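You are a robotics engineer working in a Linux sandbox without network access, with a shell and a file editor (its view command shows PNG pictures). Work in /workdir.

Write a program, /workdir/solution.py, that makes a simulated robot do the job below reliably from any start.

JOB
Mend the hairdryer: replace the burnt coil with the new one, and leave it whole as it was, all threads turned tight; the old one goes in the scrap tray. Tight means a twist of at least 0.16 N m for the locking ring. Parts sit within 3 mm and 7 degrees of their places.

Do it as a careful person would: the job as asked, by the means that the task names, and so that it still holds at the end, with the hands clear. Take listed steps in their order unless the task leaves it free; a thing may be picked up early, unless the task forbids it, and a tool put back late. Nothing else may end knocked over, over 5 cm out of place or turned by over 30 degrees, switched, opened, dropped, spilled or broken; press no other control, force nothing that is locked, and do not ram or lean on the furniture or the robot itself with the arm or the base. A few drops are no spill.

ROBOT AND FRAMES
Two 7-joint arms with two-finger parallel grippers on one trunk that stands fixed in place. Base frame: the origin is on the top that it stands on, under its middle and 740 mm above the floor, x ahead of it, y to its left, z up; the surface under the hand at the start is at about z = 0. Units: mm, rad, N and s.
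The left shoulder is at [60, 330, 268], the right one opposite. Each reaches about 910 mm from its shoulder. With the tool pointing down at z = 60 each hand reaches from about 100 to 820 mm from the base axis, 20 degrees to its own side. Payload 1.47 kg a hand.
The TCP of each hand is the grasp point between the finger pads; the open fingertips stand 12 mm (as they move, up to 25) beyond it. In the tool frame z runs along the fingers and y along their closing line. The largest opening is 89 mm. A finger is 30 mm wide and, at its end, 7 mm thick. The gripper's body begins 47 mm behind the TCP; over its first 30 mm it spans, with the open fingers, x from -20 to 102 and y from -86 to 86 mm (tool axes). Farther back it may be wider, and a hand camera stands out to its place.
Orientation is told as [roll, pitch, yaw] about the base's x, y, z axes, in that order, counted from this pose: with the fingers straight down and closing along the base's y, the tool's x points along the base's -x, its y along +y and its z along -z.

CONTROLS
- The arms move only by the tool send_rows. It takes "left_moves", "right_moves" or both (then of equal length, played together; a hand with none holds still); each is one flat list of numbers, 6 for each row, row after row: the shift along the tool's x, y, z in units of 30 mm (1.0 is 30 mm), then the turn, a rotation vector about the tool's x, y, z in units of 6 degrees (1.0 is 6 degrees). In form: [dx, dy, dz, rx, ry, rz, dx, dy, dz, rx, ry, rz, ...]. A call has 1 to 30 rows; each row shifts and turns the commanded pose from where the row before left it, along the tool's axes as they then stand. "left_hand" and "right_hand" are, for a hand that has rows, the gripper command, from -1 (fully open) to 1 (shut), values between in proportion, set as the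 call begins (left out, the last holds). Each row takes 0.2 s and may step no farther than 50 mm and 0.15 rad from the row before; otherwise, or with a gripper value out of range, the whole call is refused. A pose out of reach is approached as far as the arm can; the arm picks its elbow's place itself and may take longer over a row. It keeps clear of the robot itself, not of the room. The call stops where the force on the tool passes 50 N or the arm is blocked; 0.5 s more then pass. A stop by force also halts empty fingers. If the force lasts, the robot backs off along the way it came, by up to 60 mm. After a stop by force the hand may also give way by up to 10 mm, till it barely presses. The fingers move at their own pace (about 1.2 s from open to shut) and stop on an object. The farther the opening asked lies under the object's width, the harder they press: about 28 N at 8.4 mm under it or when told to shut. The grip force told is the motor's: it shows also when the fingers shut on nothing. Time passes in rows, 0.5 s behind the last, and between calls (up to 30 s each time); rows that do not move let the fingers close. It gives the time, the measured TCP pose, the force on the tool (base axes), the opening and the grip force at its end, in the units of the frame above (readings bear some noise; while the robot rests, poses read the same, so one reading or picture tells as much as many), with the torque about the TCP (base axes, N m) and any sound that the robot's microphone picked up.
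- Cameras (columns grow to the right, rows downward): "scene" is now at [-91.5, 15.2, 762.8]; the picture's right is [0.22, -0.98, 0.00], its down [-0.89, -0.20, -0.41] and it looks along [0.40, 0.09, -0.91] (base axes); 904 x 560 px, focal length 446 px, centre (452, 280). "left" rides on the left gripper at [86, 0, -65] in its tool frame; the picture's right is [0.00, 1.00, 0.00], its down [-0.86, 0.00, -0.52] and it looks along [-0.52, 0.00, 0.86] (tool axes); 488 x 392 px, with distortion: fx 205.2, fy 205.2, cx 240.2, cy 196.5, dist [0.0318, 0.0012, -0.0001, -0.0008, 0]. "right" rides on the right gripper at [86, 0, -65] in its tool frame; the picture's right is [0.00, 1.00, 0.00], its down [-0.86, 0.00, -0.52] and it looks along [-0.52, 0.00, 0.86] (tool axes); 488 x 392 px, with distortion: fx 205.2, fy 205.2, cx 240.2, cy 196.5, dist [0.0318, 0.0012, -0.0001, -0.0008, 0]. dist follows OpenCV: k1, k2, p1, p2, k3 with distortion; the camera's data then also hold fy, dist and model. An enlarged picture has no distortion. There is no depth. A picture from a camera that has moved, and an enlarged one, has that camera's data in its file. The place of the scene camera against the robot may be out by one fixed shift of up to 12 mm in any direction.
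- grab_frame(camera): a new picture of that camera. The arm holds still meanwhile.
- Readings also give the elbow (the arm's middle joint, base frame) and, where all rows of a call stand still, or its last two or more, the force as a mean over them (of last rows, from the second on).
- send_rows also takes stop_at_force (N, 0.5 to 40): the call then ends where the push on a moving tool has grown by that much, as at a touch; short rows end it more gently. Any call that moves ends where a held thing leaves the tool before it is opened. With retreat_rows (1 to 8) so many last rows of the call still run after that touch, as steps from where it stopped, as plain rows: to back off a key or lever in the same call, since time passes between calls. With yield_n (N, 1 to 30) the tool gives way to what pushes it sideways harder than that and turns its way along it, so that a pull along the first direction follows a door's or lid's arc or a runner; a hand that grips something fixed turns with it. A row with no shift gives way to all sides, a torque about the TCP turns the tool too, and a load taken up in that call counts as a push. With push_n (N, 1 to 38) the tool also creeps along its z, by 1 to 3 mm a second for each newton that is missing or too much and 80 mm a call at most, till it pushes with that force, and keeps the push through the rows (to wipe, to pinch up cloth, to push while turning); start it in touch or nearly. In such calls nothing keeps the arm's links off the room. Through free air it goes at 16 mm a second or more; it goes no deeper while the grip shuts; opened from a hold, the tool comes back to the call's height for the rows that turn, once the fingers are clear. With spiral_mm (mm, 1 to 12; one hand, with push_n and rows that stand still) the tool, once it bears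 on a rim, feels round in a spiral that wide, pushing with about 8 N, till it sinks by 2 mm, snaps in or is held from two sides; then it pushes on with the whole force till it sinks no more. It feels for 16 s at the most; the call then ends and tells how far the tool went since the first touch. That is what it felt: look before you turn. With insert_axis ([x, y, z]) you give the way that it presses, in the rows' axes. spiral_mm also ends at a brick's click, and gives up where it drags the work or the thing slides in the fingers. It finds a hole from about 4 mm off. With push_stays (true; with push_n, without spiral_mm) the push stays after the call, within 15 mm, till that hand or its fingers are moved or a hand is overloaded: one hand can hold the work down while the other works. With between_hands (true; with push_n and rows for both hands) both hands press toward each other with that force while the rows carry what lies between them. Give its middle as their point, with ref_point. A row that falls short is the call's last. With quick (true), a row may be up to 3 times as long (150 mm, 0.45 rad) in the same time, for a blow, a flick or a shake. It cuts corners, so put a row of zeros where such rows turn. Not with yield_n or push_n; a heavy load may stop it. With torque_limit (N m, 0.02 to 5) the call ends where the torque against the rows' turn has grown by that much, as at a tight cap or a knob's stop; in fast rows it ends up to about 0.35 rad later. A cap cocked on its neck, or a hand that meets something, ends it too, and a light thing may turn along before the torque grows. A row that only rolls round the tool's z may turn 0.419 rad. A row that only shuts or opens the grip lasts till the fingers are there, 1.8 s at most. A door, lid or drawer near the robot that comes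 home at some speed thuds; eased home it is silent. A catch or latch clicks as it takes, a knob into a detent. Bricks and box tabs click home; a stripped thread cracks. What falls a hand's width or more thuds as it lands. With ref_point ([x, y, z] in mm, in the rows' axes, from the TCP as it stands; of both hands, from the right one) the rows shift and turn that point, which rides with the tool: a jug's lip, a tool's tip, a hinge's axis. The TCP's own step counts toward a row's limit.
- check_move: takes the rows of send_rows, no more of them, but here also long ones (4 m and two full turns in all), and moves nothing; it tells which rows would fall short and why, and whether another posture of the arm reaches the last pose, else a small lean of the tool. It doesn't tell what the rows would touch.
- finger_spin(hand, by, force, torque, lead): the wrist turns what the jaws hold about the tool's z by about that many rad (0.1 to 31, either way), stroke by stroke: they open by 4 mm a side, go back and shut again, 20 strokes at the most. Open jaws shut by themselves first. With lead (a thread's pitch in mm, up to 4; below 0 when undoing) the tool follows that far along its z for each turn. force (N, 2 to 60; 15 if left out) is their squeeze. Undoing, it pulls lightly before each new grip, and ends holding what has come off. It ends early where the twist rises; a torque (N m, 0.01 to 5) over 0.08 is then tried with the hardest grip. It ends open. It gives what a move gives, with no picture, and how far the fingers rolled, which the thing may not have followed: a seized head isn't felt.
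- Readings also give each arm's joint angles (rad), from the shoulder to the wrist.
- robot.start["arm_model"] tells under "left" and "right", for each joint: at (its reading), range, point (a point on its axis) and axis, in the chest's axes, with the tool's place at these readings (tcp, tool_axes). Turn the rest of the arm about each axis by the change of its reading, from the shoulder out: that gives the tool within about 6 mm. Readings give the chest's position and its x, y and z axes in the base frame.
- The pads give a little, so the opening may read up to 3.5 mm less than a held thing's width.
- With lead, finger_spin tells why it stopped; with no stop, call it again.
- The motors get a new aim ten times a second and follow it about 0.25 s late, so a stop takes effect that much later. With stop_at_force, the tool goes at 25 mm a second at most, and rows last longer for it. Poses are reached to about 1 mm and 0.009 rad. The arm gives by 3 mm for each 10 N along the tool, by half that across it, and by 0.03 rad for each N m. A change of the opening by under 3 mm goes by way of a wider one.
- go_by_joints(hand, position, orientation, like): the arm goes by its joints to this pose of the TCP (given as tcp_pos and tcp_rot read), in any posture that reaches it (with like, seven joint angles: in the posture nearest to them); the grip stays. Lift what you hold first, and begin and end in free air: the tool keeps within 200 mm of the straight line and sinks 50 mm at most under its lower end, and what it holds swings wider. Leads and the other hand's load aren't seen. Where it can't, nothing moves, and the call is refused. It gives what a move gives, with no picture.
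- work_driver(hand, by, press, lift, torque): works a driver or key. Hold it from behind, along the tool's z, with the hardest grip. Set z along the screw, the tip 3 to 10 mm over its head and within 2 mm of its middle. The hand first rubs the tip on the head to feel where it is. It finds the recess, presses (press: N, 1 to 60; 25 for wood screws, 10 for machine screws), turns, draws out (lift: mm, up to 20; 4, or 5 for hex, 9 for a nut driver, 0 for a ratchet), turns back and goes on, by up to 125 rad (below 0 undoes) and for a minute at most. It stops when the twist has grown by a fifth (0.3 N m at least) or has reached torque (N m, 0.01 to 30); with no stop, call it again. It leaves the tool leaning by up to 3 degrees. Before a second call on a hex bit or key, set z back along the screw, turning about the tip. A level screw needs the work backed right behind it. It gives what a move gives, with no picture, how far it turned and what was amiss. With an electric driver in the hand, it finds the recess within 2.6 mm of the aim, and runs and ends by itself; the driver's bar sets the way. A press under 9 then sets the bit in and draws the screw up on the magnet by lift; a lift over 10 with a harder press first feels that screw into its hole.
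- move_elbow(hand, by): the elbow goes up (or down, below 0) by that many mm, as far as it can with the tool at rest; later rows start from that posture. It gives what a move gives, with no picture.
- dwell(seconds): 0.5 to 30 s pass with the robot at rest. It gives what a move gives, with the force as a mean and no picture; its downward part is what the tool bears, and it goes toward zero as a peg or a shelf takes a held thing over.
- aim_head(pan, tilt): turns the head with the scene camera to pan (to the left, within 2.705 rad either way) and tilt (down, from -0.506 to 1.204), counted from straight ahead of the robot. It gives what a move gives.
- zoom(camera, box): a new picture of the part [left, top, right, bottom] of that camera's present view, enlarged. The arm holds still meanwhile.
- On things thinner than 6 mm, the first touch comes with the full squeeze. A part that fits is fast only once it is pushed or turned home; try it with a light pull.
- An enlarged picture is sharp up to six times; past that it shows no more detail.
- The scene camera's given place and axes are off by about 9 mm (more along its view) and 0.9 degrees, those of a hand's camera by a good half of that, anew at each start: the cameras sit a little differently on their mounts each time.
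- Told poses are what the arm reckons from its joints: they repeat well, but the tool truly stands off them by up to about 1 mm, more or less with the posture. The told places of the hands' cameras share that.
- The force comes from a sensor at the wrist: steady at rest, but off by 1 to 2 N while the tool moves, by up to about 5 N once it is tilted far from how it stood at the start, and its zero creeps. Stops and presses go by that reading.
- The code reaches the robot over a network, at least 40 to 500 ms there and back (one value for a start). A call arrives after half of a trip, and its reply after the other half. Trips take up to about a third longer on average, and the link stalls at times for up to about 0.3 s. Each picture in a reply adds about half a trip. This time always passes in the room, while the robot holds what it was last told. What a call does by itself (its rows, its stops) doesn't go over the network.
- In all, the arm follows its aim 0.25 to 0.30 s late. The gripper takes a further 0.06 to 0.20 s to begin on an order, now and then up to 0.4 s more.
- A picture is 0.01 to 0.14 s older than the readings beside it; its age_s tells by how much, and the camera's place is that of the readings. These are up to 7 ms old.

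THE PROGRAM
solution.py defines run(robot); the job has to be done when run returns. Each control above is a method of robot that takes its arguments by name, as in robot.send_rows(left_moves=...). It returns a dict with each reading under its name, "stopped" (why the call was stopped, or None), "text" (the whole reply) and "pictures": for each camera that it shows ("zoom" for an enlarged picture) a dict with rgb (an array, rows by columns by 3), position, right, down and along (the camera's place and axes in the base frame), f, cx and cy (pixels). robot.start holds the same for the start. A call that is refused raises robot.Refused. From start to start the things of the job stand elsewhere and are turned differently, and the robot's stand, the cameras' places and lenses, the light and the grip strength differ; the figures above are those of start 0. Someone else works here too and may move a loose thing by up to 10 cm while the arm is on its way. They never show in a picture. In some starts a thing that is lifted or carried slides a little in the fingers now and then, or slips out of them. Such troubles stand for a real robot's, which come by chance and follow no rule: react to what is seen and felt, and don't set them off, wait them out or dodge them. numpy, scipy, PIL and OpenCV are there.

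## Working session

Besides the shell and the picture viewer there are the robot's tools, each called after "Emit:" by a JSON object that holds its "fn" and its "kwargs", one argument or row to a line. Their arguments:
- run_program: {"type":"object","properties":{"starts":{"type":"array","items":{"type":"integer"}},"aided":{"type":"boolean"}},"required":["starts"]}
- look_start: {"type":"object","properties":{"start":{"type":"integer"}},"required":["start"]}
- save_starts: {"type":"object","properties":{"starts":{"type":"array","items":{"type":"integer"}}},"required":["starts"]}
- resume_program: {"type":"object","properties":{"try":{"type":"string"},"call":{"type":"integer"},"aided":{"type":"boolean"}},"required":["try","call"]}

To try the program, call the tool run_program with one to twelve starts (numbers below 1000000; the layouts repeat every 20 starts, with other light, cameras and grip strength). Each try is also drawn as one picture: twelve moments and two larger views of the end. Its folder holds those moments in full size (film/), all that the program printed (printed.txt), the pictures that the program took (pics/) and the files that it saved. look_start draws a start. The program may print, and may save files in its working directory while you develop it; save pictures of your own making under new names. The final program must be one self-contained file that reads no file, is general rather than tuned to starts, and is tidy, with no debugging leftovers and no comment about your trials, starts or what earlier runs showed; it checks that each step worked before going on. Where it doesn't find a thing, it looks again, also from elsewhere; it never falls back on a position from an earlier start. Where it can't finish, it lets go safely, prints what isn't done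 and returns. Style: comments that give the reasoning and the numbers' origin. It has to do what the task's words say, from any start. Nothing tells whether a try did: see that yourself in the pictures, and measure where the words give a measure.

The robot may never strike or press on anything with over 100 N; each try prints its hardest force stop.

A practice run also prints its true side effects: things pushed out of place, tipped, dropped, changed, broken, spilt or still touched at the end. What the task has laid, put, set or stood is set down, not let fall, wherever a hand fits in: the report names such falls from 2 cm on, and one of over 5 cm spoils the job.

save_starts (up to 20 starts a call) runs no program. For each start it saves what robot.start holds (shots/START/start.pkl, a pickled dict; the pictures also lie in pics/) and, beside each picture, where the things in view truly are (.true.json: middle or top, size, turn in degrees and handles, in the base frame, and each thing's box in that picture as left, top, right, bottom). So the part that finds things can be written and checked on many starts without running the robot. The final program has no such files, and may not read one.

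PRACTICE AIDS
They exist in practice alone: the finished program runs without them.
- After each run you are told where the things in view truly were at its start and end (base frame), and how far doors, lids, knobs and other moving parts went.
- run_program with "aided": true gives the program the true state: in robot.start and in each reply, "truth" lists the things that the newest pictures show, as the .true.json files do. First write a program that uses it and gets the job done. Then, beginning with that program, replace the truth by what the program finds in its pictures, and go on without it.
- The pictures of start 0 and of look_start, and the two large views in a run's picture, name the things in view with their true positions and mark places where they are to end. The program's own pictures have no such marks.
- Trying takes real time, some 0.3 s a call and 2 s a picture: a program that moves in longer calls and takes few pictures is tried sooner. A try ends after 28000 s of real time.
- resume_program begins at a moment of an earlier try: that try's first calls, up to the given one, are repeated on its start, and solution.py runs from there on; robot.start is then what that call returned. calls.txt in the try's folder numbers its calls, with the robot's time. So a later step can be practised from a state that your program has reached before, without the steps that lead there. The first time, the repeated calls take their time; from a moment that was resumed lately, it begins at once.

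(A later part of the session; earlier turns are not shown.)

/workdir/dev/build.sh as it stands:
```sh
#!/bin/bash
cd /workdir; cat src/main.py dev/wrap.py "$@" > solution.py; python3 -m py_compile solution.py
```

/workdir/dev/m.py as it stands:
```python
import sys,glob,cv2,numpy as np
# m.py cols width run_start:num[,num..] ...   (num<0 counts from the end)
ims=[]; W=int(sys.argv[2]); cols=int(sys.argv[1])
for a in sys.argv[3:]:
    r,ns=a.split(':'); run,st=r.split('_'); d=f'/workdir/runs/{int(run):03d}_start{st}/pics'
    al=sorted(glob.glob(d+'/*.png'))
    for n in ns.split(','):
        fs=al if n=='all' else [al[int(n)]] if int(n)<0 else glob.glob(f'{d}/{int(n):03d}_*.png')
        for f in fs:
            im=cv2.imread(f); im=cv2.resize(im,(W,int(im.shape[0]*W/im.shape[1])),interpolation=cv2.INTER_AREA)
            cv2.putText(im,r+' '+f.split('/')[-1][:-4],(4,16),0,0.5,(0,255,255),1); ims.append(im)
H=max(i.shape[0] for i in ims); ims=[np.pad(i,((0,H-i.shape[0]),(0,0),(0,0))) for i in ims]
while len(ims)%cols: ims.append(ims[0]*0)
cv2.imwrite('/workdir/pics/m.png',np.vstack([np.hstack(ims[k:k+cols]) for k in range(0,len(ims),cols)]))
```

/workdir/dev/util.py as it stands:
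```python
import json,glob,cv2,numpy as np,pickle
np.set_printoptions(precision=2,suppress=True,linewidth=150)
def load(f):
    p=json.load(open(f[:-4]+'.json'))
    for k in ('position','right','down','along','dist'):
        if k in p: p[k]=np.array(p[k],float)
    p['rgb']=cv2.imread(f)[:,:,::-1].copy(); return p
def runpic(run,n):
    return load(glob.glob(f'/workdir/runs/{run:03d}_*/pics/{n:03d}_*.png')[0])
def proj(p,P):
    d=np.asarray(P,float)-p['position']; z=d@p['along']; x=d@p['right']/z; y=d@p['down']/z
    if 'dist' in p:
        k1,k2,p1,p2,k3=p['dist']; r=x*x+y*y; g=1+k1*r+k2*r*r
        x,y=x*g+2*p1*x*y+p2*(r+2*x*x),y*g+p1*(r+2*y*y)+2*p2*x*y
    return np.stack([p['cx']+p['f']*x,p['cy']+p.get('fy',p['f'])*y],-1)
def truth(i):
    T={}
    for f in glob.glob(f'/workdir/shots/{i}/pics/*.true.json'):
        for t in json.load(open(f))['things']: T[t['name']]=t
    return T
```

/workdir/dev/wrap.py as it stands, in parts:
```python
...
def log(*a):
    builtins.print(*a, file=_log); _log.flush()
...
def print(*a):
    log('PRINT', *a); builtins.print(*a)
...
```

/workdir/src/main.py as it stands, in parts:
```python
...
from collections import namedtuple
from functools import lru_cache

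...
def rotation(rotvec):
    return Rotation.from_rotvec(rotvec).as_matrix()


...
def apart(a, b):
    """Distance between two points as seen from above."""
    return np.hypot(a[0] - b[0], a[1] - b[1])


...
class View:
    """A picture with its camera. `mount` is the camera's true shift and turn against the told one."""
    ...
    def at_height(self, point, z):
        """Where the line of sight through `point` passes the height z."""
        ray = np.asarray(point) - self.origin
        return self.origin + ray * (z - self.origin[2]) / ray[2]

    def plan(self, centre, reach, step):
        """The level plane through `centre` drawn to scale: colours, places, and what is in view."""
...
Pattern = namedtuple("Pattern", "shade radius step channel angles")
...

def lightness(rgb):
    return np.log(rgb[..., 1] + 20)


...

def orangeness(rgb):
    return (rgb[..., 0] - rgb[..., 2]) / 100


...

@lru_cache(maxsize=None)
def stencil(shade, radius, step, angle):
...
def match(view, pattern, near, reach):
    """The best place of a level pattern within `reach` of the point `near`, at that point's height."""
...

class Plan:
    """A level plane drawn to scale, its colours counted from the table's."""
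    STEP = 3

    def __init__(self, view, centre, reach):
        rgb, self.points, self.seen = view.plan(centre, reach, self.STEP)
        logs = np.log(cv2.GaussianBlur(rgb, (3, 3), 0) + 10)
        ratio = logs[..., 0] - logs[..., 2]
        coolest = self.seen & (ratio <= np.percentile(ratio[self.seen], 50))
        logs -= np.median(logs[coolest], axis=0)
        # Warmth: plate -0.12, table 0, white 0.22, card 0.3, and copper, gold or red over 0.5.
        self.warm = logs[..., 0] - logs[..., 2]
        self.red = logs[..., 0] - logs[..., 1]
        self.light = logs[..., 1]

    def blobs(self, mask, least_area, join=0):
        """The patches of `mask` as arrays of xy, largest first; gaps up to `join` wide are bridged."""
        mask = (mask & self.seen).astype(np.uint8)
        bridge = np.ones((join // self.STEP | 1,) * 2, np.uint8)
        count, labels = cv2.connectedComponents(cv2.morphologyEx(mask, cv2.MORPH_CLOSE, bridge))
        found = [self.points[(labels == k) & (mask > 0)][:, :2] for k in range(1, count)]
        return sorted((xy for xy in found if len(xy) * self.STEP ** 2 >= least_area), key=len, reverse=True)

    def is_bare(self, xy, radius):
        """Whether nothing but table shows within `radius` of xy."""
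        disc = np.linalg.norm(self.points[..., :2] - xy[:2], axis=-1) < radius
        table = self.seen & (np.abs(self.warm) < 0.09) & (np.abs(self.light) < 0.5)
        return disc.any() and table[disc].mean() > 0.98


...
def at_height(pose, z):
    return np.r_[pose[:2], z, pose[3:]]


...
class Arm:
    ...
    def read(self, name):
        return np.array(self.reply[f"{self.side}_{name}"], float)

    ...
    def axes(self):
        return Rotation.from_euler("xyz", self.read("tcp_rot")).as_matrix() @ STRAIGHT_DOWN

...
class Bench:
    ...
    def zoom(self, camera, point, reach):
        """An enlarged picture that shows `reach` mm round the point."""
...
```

View /workdir/pics/m.png

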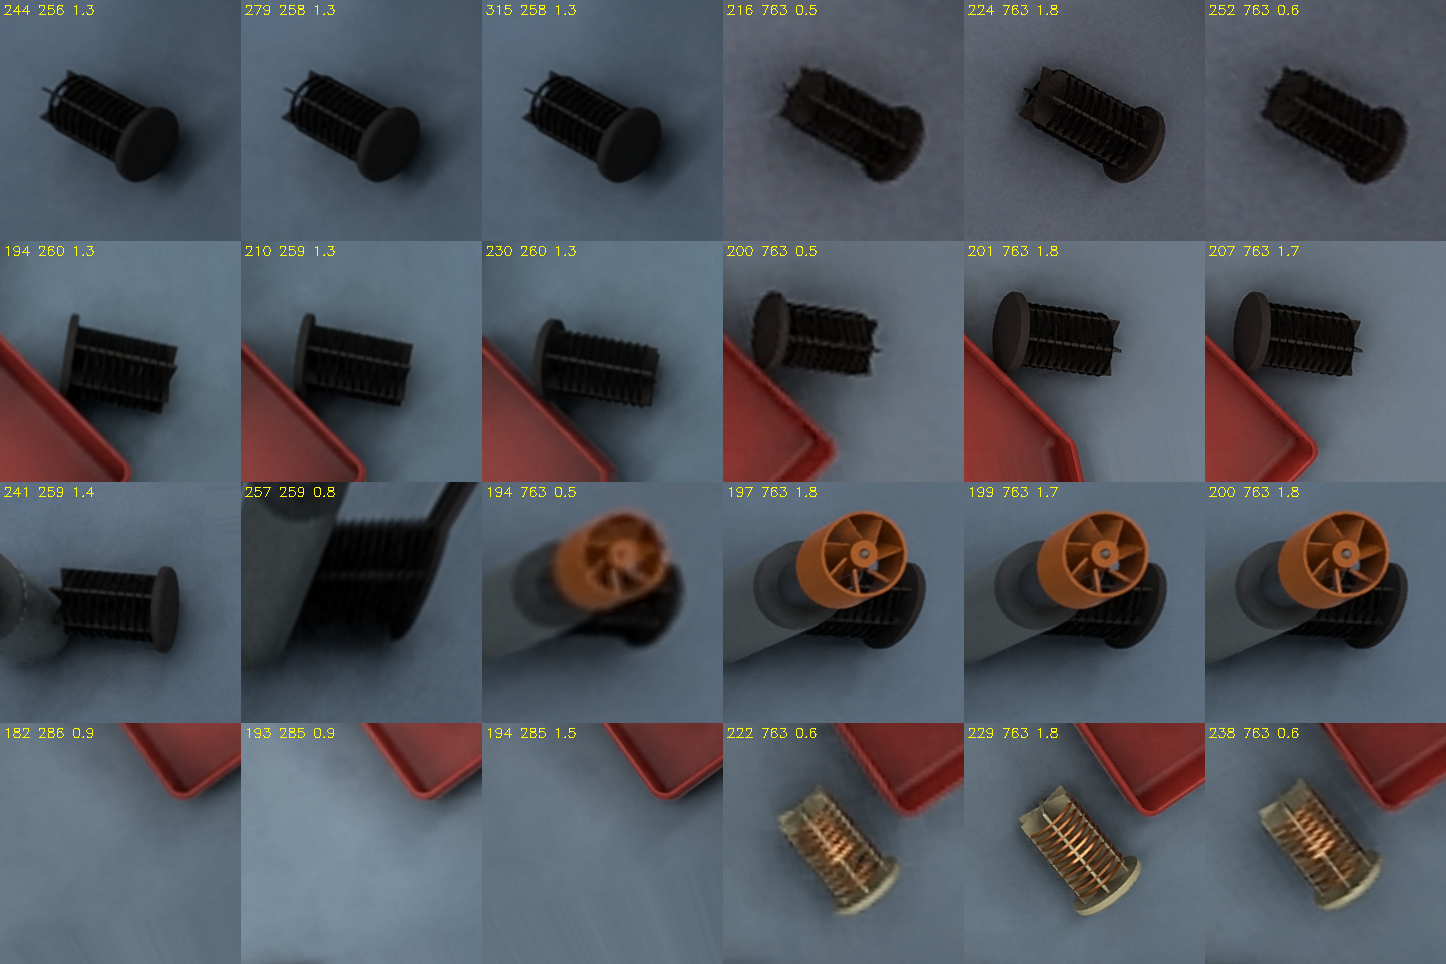

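```bash
cd /workdir && python3 - <<'EOF'
p='src/main.py'
s=open(p).read()
def rep(a,b):
    global s
    assert s.count(a)==1,(s.count(a),a)
    s=s.replace(a,b)
rep("from functools import lru_cache","from functools import lru_cache, partial")
rep('''def lightness(rgb):''','''def side_shade(eye, x, y):
    """The outline of a coil on its side, foot toward +x, for a camera at `eye`: a body 33 mm thick and
    54 long, on a disc 41 wide and 4 thick. Each line of sight is followed through the coil's height."""
    height = np.linspace(-20, 20, 21)[:, None, None]
    along = x + (eye[0] - x) * height / eye[2]
    off_axis = np.hypot(y + (eye[1] - y) * height / eye[2], height)
    coil, with_margin = (((np.abs(along) < 27 + m) & (off_axis < np.where(along > 23 - m, 20.5, 16.5) + m)).any(0)
                         for m in (0, 7))
    return np.where(with_margin, coil, np.nan)


def lightness(rgb):''')
rep('''def orangeness(rgb):''','''def blackness(rgb):
    return -np.log(np.clip(rgb.max(axis=-1), 30, 80))


def yellowness(rgb):
    """High for mica and copper, but not for the red tray."""
    return np.clip(np.log((rgb[..., 1] + 10) / (rgb[..., 2] + 10)), -0.05, 0.25)


def orangeness(rgb):''')
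rep("@lru_cache(maxsize=None)","@lru_cache(maxsize=200)")
rep('''class Plan:
''','''def match_side(view, channel, near, reach):
    """Like match, for a coil on its side; the hit's angle is the way to its foot."""
    def best(near, reach, step, angles):
        eyes = ((view.origin - near) @ rotation([0, 0, np.radians(angle)]) for angle in angles)
        return max((match(view, Pattern(partial(side_shade, eye), 50, step, channel, (angle,)), near, reach)
                    for eye, angle in zip(eyes, angles)), key=lambda hit: hit.score)

    rough = best(near, reach, 3, np.arange(0, 360, 15))
    return best(rough.point, 8, 1.5, rough.angle + np.r_[-12:13:3, 168:193:3])


class Plan:
''')
open(p,'w').write(s)
EOF
cat > dev/c2.py <<'EOF'
import sys,glob,json,cv2,time,numpy as np
sys.path.insert(0,'/workdir/src'); sys.path.insert(0,'/workdir/dev')
from main import *
from util import load
from multiprocessing import Pool
cv2.setNumThreads(1)
cases=[('028_start30',[317,-172,18.5],169,blackness),('028_start37',[135,-84,18.5],157,blackness),('028_start40',[483,276,18.5],153,blackness),('027_start24',[101,-195,18.5],180,yellowness)]
def job(a):
    f,p,ch=a
    v=View(load(f),np.zeros(6))
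    c=v.origin+v.axes@np.r_[(v.size/2-v.centre)/v.focal,1]; near=v.at_height(c,18.5)
    t=time.process_time(); h=match_side(v,ch,near,115)
    return f.split('/')[-1][:3],'H' if v.origin[2]>700 else 'h',round(h.score,2),h.point[:2].round().astype(int).tolist(),int(h.angle%360),apart(h.point,p)<30,time.process_time()-t
with Pool(8) as P:
  for d,p,n0,ch in cases:
    fs=[f for f in sorted(glob.glob(f'/workdir/runs/{d}/pics/*zoom.png')) if int(f.split('/')[-1][:3])>=n0]
    R=P.map(job,[(f,p,ch) for f in fs])
    print(d,len(R),'time',np.mean([r[-1] for r in R]).round(2))
    print(' true',[r[:5] for r in R if r[5]][:8])
    print(' false',[r[:4] for r in sorted(R,key=lambda r:-r[2]) if not r[5]][:8])
EOF
nproc; python3 dev/c2.py
```

```text
2
028_start30 42 time 0.44
 true [('224', 'H', 0.94, [318, -172], 333), ('244', 'h', 0.88, [316, -176], 333), ('260', 'H', 0.95, [319, -172], 333), ('279', 'h', 0.88, [316, -176], 333), ('296', 'H', 0.94, [319, -172], 333), ('315', 'h', 0.88, [316, -176], 333), ('320', 'h', 0.84, [316, -173], 330), ('323', 'h', 0.88, [315, -171], 333)]
 false [('206', 'h', 0.7, [261, 214]), ('259', 'H', 0.68, [82, -6]), ('290', 'H', 0.67, [235, 167]), ('217', 'H', 0.65, [80, -2]), ('218', 'H', 0.65, [235, 166]), ('289', 'H', 0.64, [79, 4]), ('189', 'h', 0.63, [234, 198]), ('223', 'H', 0.63, [80, -3])]
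028_start37 93 time 0.43
 true [('194', 'h', 0.84, [134, -91], 168), ('207', 'H', 0.85, [120, -73], 174), ('210', 'h', 0.86, [132, -88], 171), ('227', 'H', 0.84, [118, -77], 174), ('230', 'h', 0.85, [135, -90], 171), ('247', 'H', 0.84, [124, -69], 171), ('250', 'h', 0.85, [135, -90], 171), ('258', 'h', 0.8, [135, -90], 168)]
 false [('293', 'H', 0.71, [65, -2]), ('221', 'H', 0.69, [65, -2]), ('370', 'h', 0.68, [-70, -184]), ('175', 'h', 0.67, [303, 123]), ('171', 'h', 0.65, [245, 191]), ('189', 'h', 0.65, [257, 301]), ('335', 'h', 0.61, [52, 35]), ('340', 'h', 0.61, [12, -2])]
028_start40 47 time 0.42
 true [('200', 'H', 0.6, [481, 268], 18), ('216', 'H', 0.58, [482, 269], 12), ('232', 'H', 0.61, [479, 268], 15), ('241', 'h', 0.81, [482, 272], 354), ('244', 'h', 0.77, [479, 272], 177)]
 false [('217', 'H', 0.67, [82, -10]), ('186', 'h', 0.66, [269, 285]), ('251', 'h', 0.66, [167, 333]), ('233', 'H', 0.64, [77, -4]), ('247', 'h', 0.64, [106, 422]), ('174', 'h', 0.63, [279, 281]), ('201', 'H', 0.63, [78, -8]), ('170', 'h', 0.62, [279, 281])]
027_start24 48 time 0.4
 true [('229', 'H', 0.86, [97, -197], 309), ('245', 'H', 0.86, [96, -194], 309), ('261', 'H', 0.86, [95, -200], 309)]
 false [('203', 'h', 0.74, [240, 195]), ('198', 'h', 0.68, [244, 197]), ('249', 'H', 0.62, [398, 462]), ('227', 'H', 0.61, [388, 441]), ('259', 'H', 0.61, [385, 438]), ('265', 'H', 0.61, [385, 439]), ('228', 'H', 0.6, [590, 266]), ('233', 'H', 0.6, [404, 452])]
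```

```bash
cd /workdir && python3 dev/m.py 4 360 27_24:203,198 28_30:206,189 28_37:175,370 28_40:251,247; cat > dev/c3.py <<'EOF'
import sys,glob,re,cv2,numpy as np
sys.path.insert(0,'/workdir/src'); sys.path.insert(0,'/workdir/dev')
from main import *
from util import load
# colour inside the star for both coils
out={}
for d in sorted(glob.glob('/workdir/runs/02[678]_*')):
    L=open(d+'/log.txt').read().split('\n')
    for a,b in zip(L,L[1:]+['']):
        pass
    ctx=None
    for l in L:
        if m:=re.match(r'\[(\d+)\] zoom (\S+)',l): ctx=(int(m[1]),m[2])
        elif (m:=re.match(r'\s+match star_shade (\S+) \[(.*?)\]',l)) and float(m[1])>0.38:
            f=glob.glob(f'{d}/pics/{ctx[0]:03d}_*.png')
            if not f: continue
            v=View(load(f[0]),np.zeros(6)); p=np.array(m[2].split(),float)
            rgb,_,_=v.plan(p,10,1); c=rgb.reshape(-1,3).mean(0)
            out.setdefault(('H' if v.origin[2]>700 else 'h',int(p[2])),[]).append((c[0]-c[2],c[0]))
for k,v in out.items():
    v=np.array(v); print(k,len(v)); print('  R-B',np.sort(v[:,0]).round()[::max(1,len(v)//40)].astype(int).tolist(),v[:,0].max().round()); print('  R',np.sort(v[:,1]).round()[::max(1,len(v)//40)].astype(int).tolist())
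EOF
python3 dev/c3.py
```

```text
('h', 99) 23
  R-B [-15, -11, -7, -4, -3, -3, -2, -2, -1, -1, 7, 7, 8, 9, 22, 31, 34, 49, 54, 54, 57, 57, 63] 63.0
  R [25, 27, 27, 31, 31, 33, 34, 45, 46, 63, 69, 71, 81, 84, 84, 85, 86, 86, 93, 98, 101, 148, 153]
('h', 58) 5
  R-B [-16, -10, -4, -2, -1] -1.0
  R [25, 26, 28, 28, 96]
('h', 54) 23
  R-B [-53, -36, -30, -28, -28, -27, -25, -17, -17, -16, -12, -11, -10, -9, -7, -3, -1, -1, 3, 13, 20, 37, 39] 39.0
  R [22, 30, 32, 45, 51, 55, 65, 72, 79, 79, 84, 88, 92, 93, 95, 100, 102, 102, 105, 106, 128, 130, 145]
('H', 54) 6
  R-B [-18, -12, -1, 3, 7, 48] 48.0
  R [61, 70, 74, 80, 90, 117]
```

View /workdir/pics/m.png

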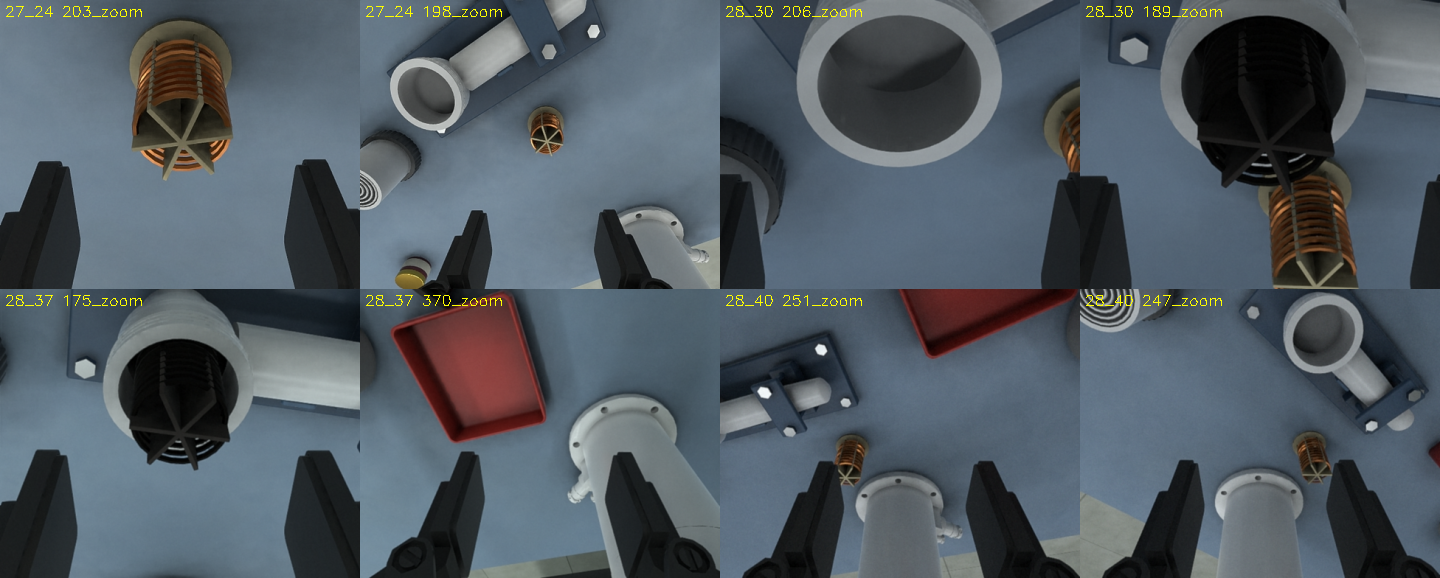

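```bash
cd /workdir && cat > dev/c3.py <<'EOF'
import sys,glob,re,cv2,numpy as np
sys.path.insert(0,'/workdir/src'); sys.path.insert(0,'/workdir/dev')
from main import *
from util import load
out={}
for d in sorted(glob.glob('/workdir/runs/02[678]_*')):
    L=open(d+'/log.txt').read().split('\n'); fs=sorted(glob.glob(f'{d}/pics/*_zoom.png')); k=-1
    if len(fs)!=sum(bool(re.match(r'\[(\d+)\] zoom (\S+)',l)) for l in L): print('count differs',d); continue
    for l in L:
        if m:=re.match(r'\[(\d+)\] zoom (\S+)',l): k+=1
        elif (m:=re.match(r'\s+match star_shade (\S+) \[(.*?)\]',l)) and float(m[1])>0.38:
            v=View(load(fs[k]),np.zeros(6)); p=np.array(m[2].split(),float)
            rgb,_,_=v.plan(p,8,1); c=rgb.reshape(-1,3).mean(0)
            out.setdefault(('H' if v.origin[2]>700 else 'h',int(p[2])),[]).append((c[0]-c[2],c[0]))
for k,v in out.items():
    v=np.array(v); print(k,len(v)); print('  R-B',np.sort(v[:,0]).round().astype(int).tolist()); print('  R',np.sort(v[:,1]).round().astype(int).tolist())
EOF
python3 dev/c3.py
```

```text
('H', 54) 90
  R-B [-21, -21, -18, -18, -17, -17, -15, -15, -5, -5, -4, -3, -2, 1, 1, 1, 1, 1, 4, 4, 4, 4, 7, 7, 8, 8, 9, 10, 10, 10, 12, 12, 13, 14, 15, 15, 15, 15, 20, 24, 24, 24, 24, 24, 25, 25, 25, 28, 28, 29, 31, 31, 32, 32, 32, 32, 32, 32, 32, 32, 32, 33, 33, 33, 34, 34, 39, 39, 41, 41, 42, 43, 44, 44, 45, 45, 46, 46, 49, 50, 50, 50, 50, 50, 50, 53, 56, 60, 74, 74]
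  R [12, 13, 13, 14, 25, 26, 26, 32, 35, 41, 42, 69, 71, 73, 73, 76, 78, 79, 79, 79, 80, 80, 80, 80, 81, 81, 81, 81, 81, 81, 82, 82, 83, 83, 83, 83, 83, 83, 84, 84, 84, 85, 85, 85, 85, 85, 85, 85, 86, 86, 87, 87, 87, 87, 88, 88, 88, 89, 90, 90, 91, 92, 92, 92, 92, 93, 93, 93, 93, 96, 97, 98, 98, 98, 98, 99, 99, 101, 101, 101, 106, 106, 111, 111, 111, 112, 112, 112, 146, 146]
('h', 99) 98
  R-B [-4, -3, -2, -2, -2, -2, -1, -1, -1, -1, 0, 0, 0, 0, 0, 0, 0, 0, 0, 0, 0, 0, 1, 1, 2, 2, 2, 2, 2, 2, 2, 2, 2, 2, 2, 2, 2, 2, 2, 2, 2, 2, 2, 2, 2, 2, 2, 2, 2, 3, 3, 3, 3, 3, 3, 3, 3, 3, 3, 3, 3, 4, 4, 4, 4, 5, 5, 5, 8, 8, 15, 17, 20, 21, 21, 23, 24, 24, 25, 25, 26, 27, 28, 28, 28, 29, 29, 29, 32, 36, 37, 37, 37, 38, 38, 40, 40, 50]
  R [11, 11, 12, 13, 13, 13, 13, 14, 14, 15, 15, 15, 15, 16, 16, 17, 17, 17, 18, 18, 19, 19, 19, 20, 20, 20, 20, 20, 20, 20, 20, 21, 21, 21, 21, 22, 22, 22, 22, 23, 23, 23, 23, 23, 25, 25, 25, 26, 26, 26, 26, 27, 28, 28, 28, 29, 29, 29, 29, 30, 30, 31, 31, 31, 32, 33, 33, 34, 36, 38, 59, 62, 64, 64, 65, 67, 68, 71, 71, 71, 73, 74, 75, 75, 77, 79, 85, 87, 89, 92, 92, 93, 93, 94, 95, 96, 104, 107]
('h', 58) 64
  R-B [0, 0, 0, 1, 1, 1, 1, 2, 2, 2, 2, 3, 3, 3, 3, 3, 3, 3, 3, 3, 3, 3, 3, 4, 4, 4, 4, 4, 4, 4, 4, 4, 4, 4, 4, 5, 5, 5, 5, 5, 6, 6, 6, 7, 7, 7, 7, 7, 7, 8, 8, 8, 8, 8, 9, 9, 10, 10, 10, 11, 12, 12, 12, 13]
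  R [11, 11, 12, 13, 13, 13, 14, 14, 15, 15, 15, 15, 16, 16, 17, 17, 17, 17, 17, 18, 18, 18, 18, 18, 19, 19, 19, 19, 19, 19, 20, 20, 20, 20, 20, 20, 20, 20, 20, 20, 21, 21, 21, 22, 22, 22, 23, 24, 24, 24, 24, 24, 24, 25, 25, 26, 28, 28, 29, 32, 32, 32, 34, 35]
('h', 54) 108
  R-B [-1, 1, 2, 3, 3, 3, 4, 4, 4, 5, 8, 9, 13, 13, 14, 14, 14, 16, 17, 17, 18, 18, 18, 19, 19, 20, 20, 21, 21, 21, 21, 22, 22, 22, 22, 22, 22, 22, 23, 23, 23, 23, 23, 23, 23, 23, 23, 24, 24, 24, 25, 25, 25, 25, 25, 25, 26, 26, 26, 26, 26, 27, 27, 27, 27, 27, 27, 28, 28, 28, 28, 28, 29, 30, 31, 31, 32, 32, 32, 32, 33, 33, 33, 34, 34, 34, 34, 34, 34, 34, 35, 35, 36, 36, 36, 37, 37, 37, 38, 39, 39, 39, 40, 40, 41, 41, 45, 56]
  R [11, 11, 11, 12, 13, 14, 15, 48, 49, 51, 51, 54, 54, 55, 57, 59, 59, 62, 63, 63, 64, 64, 65, 66, 67, 67, 67, 69, 69, 70, 70, 70, 70, 71, 71, 71, 71, 72, 73, 73, 73, 74, 75, 75, 75, 76, 77, 77, 77, 77, 78, 79, 79, 79, 81, 81, 82, 82, 83, 83, 84, 84, 84, 84, 84, 84, 84, 85, 85, 85, 85, 86, 86, 86, 87, 87, 88, 88, 89, 89, 89, 89, 89, 89, 91, 91, 91, 91, 92, 93, 95, 96, 96, 96, 96, 97, 98, 98, 98, 99, 99, 100, 100, 104, 109, 110, 112, 128]
```

```bash
cd /workdir && sed -i -e 's/rgb,_,_=v.plan(p,8,1); c=rgb.reshape(-1,3).mean(0)/rgb,_,_=v.plan(p,15,1); c=rgb.reshape(-1,3)/' -e 's/append((c\[0\]-c\[2\],c\[0\]))/append((np.percentile(c[:,1]-c[:,2],85),100*np.percentile(yellowness(rgb),75)))/' dev/c3.py && python3 dev/c3.py
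```

```text
('H', 54) 90
  R-B [2, 2, 2, 2, 2, 2, 2, 2, 2, 4, 4, 4, 5, 10, 11, 13, 14, 14, 14, 20, 20, 20, 20, 21, 21, 21, 21, 22, 22, 23, 23, 23, 23, 23, 24, 24, 24, 25, 25, 25, 25, 25, 25, 25, 26, 26, 26, 26, 27, 27, 27, 27, 27, 27, 27, 27, 27, 27, 27, 28, 28, 28, 28, 28, 28, 28, 29, 30, 30, 30, 31, 31, 31, 31, 32, 32, 32, 32, 33, 33, 35, 35, 37, 37, 37, 37, 37, 37, 42, 44]
  R [-5, -5, -5, -5, -5, -5, -5, -5, 7, 7, 7, 7, 7, 8, 8, 8, 9, 9, 9, 9, 16, 18, 18, 21, 22, 22, 22, 23, 23, 23, 23, 23, 23, 23, 24, 24, 24, 24, 25, 25, 25, 25, 25, 25, 25, 25, 25, 25, 25, 25, 25, 25, 25, 25, 25, 25, 25, 25, 25, 25, 25, 25, 25, 25, 25, 25, 25, 25, 25, 25, 25, 25, 25, 25, 25, 25, 25, 25, 25, 25, 25, 25, 25, 25, 25, 25, 25, 25, 25, 25]
('h', 99) 98
  R-B [0, 0, 1, 1, 1, 1, 1, 1, 1, 1, 1, 1, 1, 1, 1, 1, 1, 2, 2, 2, 2, 2, 2, 2, 2, 2, 2, 2, 2, 2, 2, 2, 2, 3, 3, 3, 3, 3, 3, 3, 3, 3, 3, 3, 3, 3, 3, 3, 3, 3, 3, 3, 4, 4, 4, 4, 4, 4, 4, 4, 4, 4, 4, 4, 4, 4, 4, 5, 5, 6, 19, 19, 21, 22, 23, 23, 23, 23, 24, 24, 24, 24, 24, 24, 24, 25, 25, 26, 26, 26, 27, 27, 29, 30, 30, 31, 32, 34]
  R [0, 0, 2, 2, 2, 2, 2, 2, 3, 3, 3, 3, 3, 4, 4, 4, 4, 4, 5, 6, 6, 6, 6, 6, 6, 6, 6, 6, 6, 7, 7, 7, 7, 7, 8, 8, 8, 8, 8, 8, 8, 8, 8, 8, 9, 9, 9, 9, 9, 9, 9, 9, 9, 10, 10, 11, 11, 11, 12, 12, 12, 12, 12, 12, 12, 12, 12, 12, 12, 12, 21, 21, 23, 24, 24, 25, 25, 25, 25, 25, 25, 25, 25, 25, 25, 25, 25, 25, 25, 25, 25, 25, 25, 25, 25, 25, 25, 25]
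('h', 58) 64
  R-B [0, 1, 1, 1, 1, 1, 1, 1, 1, 1, 2, 2, 2, 2, 2, 2, 2, 2, 3, 3, 3, 3, 3, 3, 3, 3, 3, 3, 3, 4, 4, 4, 4, 4, 4, 4, 4, 4, 4, 4, 4, 4, 4, 4, 4, 4, 4, 4, 4, 4, 4, 4, 5, 5, 5, 5, 5, 5, 5, 6, 6, 6, 6, 7]
  R [0, 2, 2, 2, 2, 2, 2, 3, 3, 3, 4, 5, 5, 6, 6, 6, 6, 6, 6, 7, 8, 8, 8, 8, 8, 9, 9, 9, 9, 9, 9, 9, 9, 9, 10, 10, 10, 10, 10, 10, 10, 10, 10, 11, 11, 11, 11, 11, 11, 11, 12, 12, 12, 12, 12, 12, 13, 13, 13, 13, 13, 13, 14, 14]
('h', 54) 108
  R-B [1, 1, 3, 3, 3, 4, 4, 16, 17, 17, 17, 18, 19, 19, 19, 19, 19, 19, 20, 20, 20, 20, 21, 21, 21, 21, 21, 21, 22, 22, 22, 22, 22, 22, 22, 23, 23, 23, 23, 23, 23, 23, 23, 23, 23, 24, 24, 24, 24, 24, 24, 24, 24, 24, 24, 24, 24, 24, 25, 25, 25, 25, 25, 25, 25, 26, 26, 26, 26, 26, 26, 26, 26, 26, 26, 26, 26, 27, 27, 27, 27, 27, 27, 27, 27, 27, 27, 27, 28, 28, 28, 28, 28, 28, 28, 28, 28, 28, 29, 29, 30, 31, 31, 32, 32, 33, 35, 39]
  R [2, 5, 12, 12, 12, 12, 12, 20, 21, 21, 21, 22, 22, 23, 23, 23, 23, 24, 24, 24, 24, 24, 24, 25, 25, 25, 25, 25, 25, 25, 25, 25, 25, 25, 25, 25, 25, 25, 25, 25, 25, 25, 25, 25, 25, 25, 25, 25, 25, 25, 25, 25, 25, 25, 25, 25, 25, 25, 25, 25, 25, 25, 25, 25, 25, 25, 25, 25, 25, 25, 25, 25, 25, 25, 25, 25, 25, 25, 25, 25, 25, 25, 25, 25, 25, 25, 25, 25, 25, 25, 25, 25, 25, 25, 25, 25, 25, 25, 25, 25, 25, 25, 25, 25, 25, 25, 25, 25]
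```

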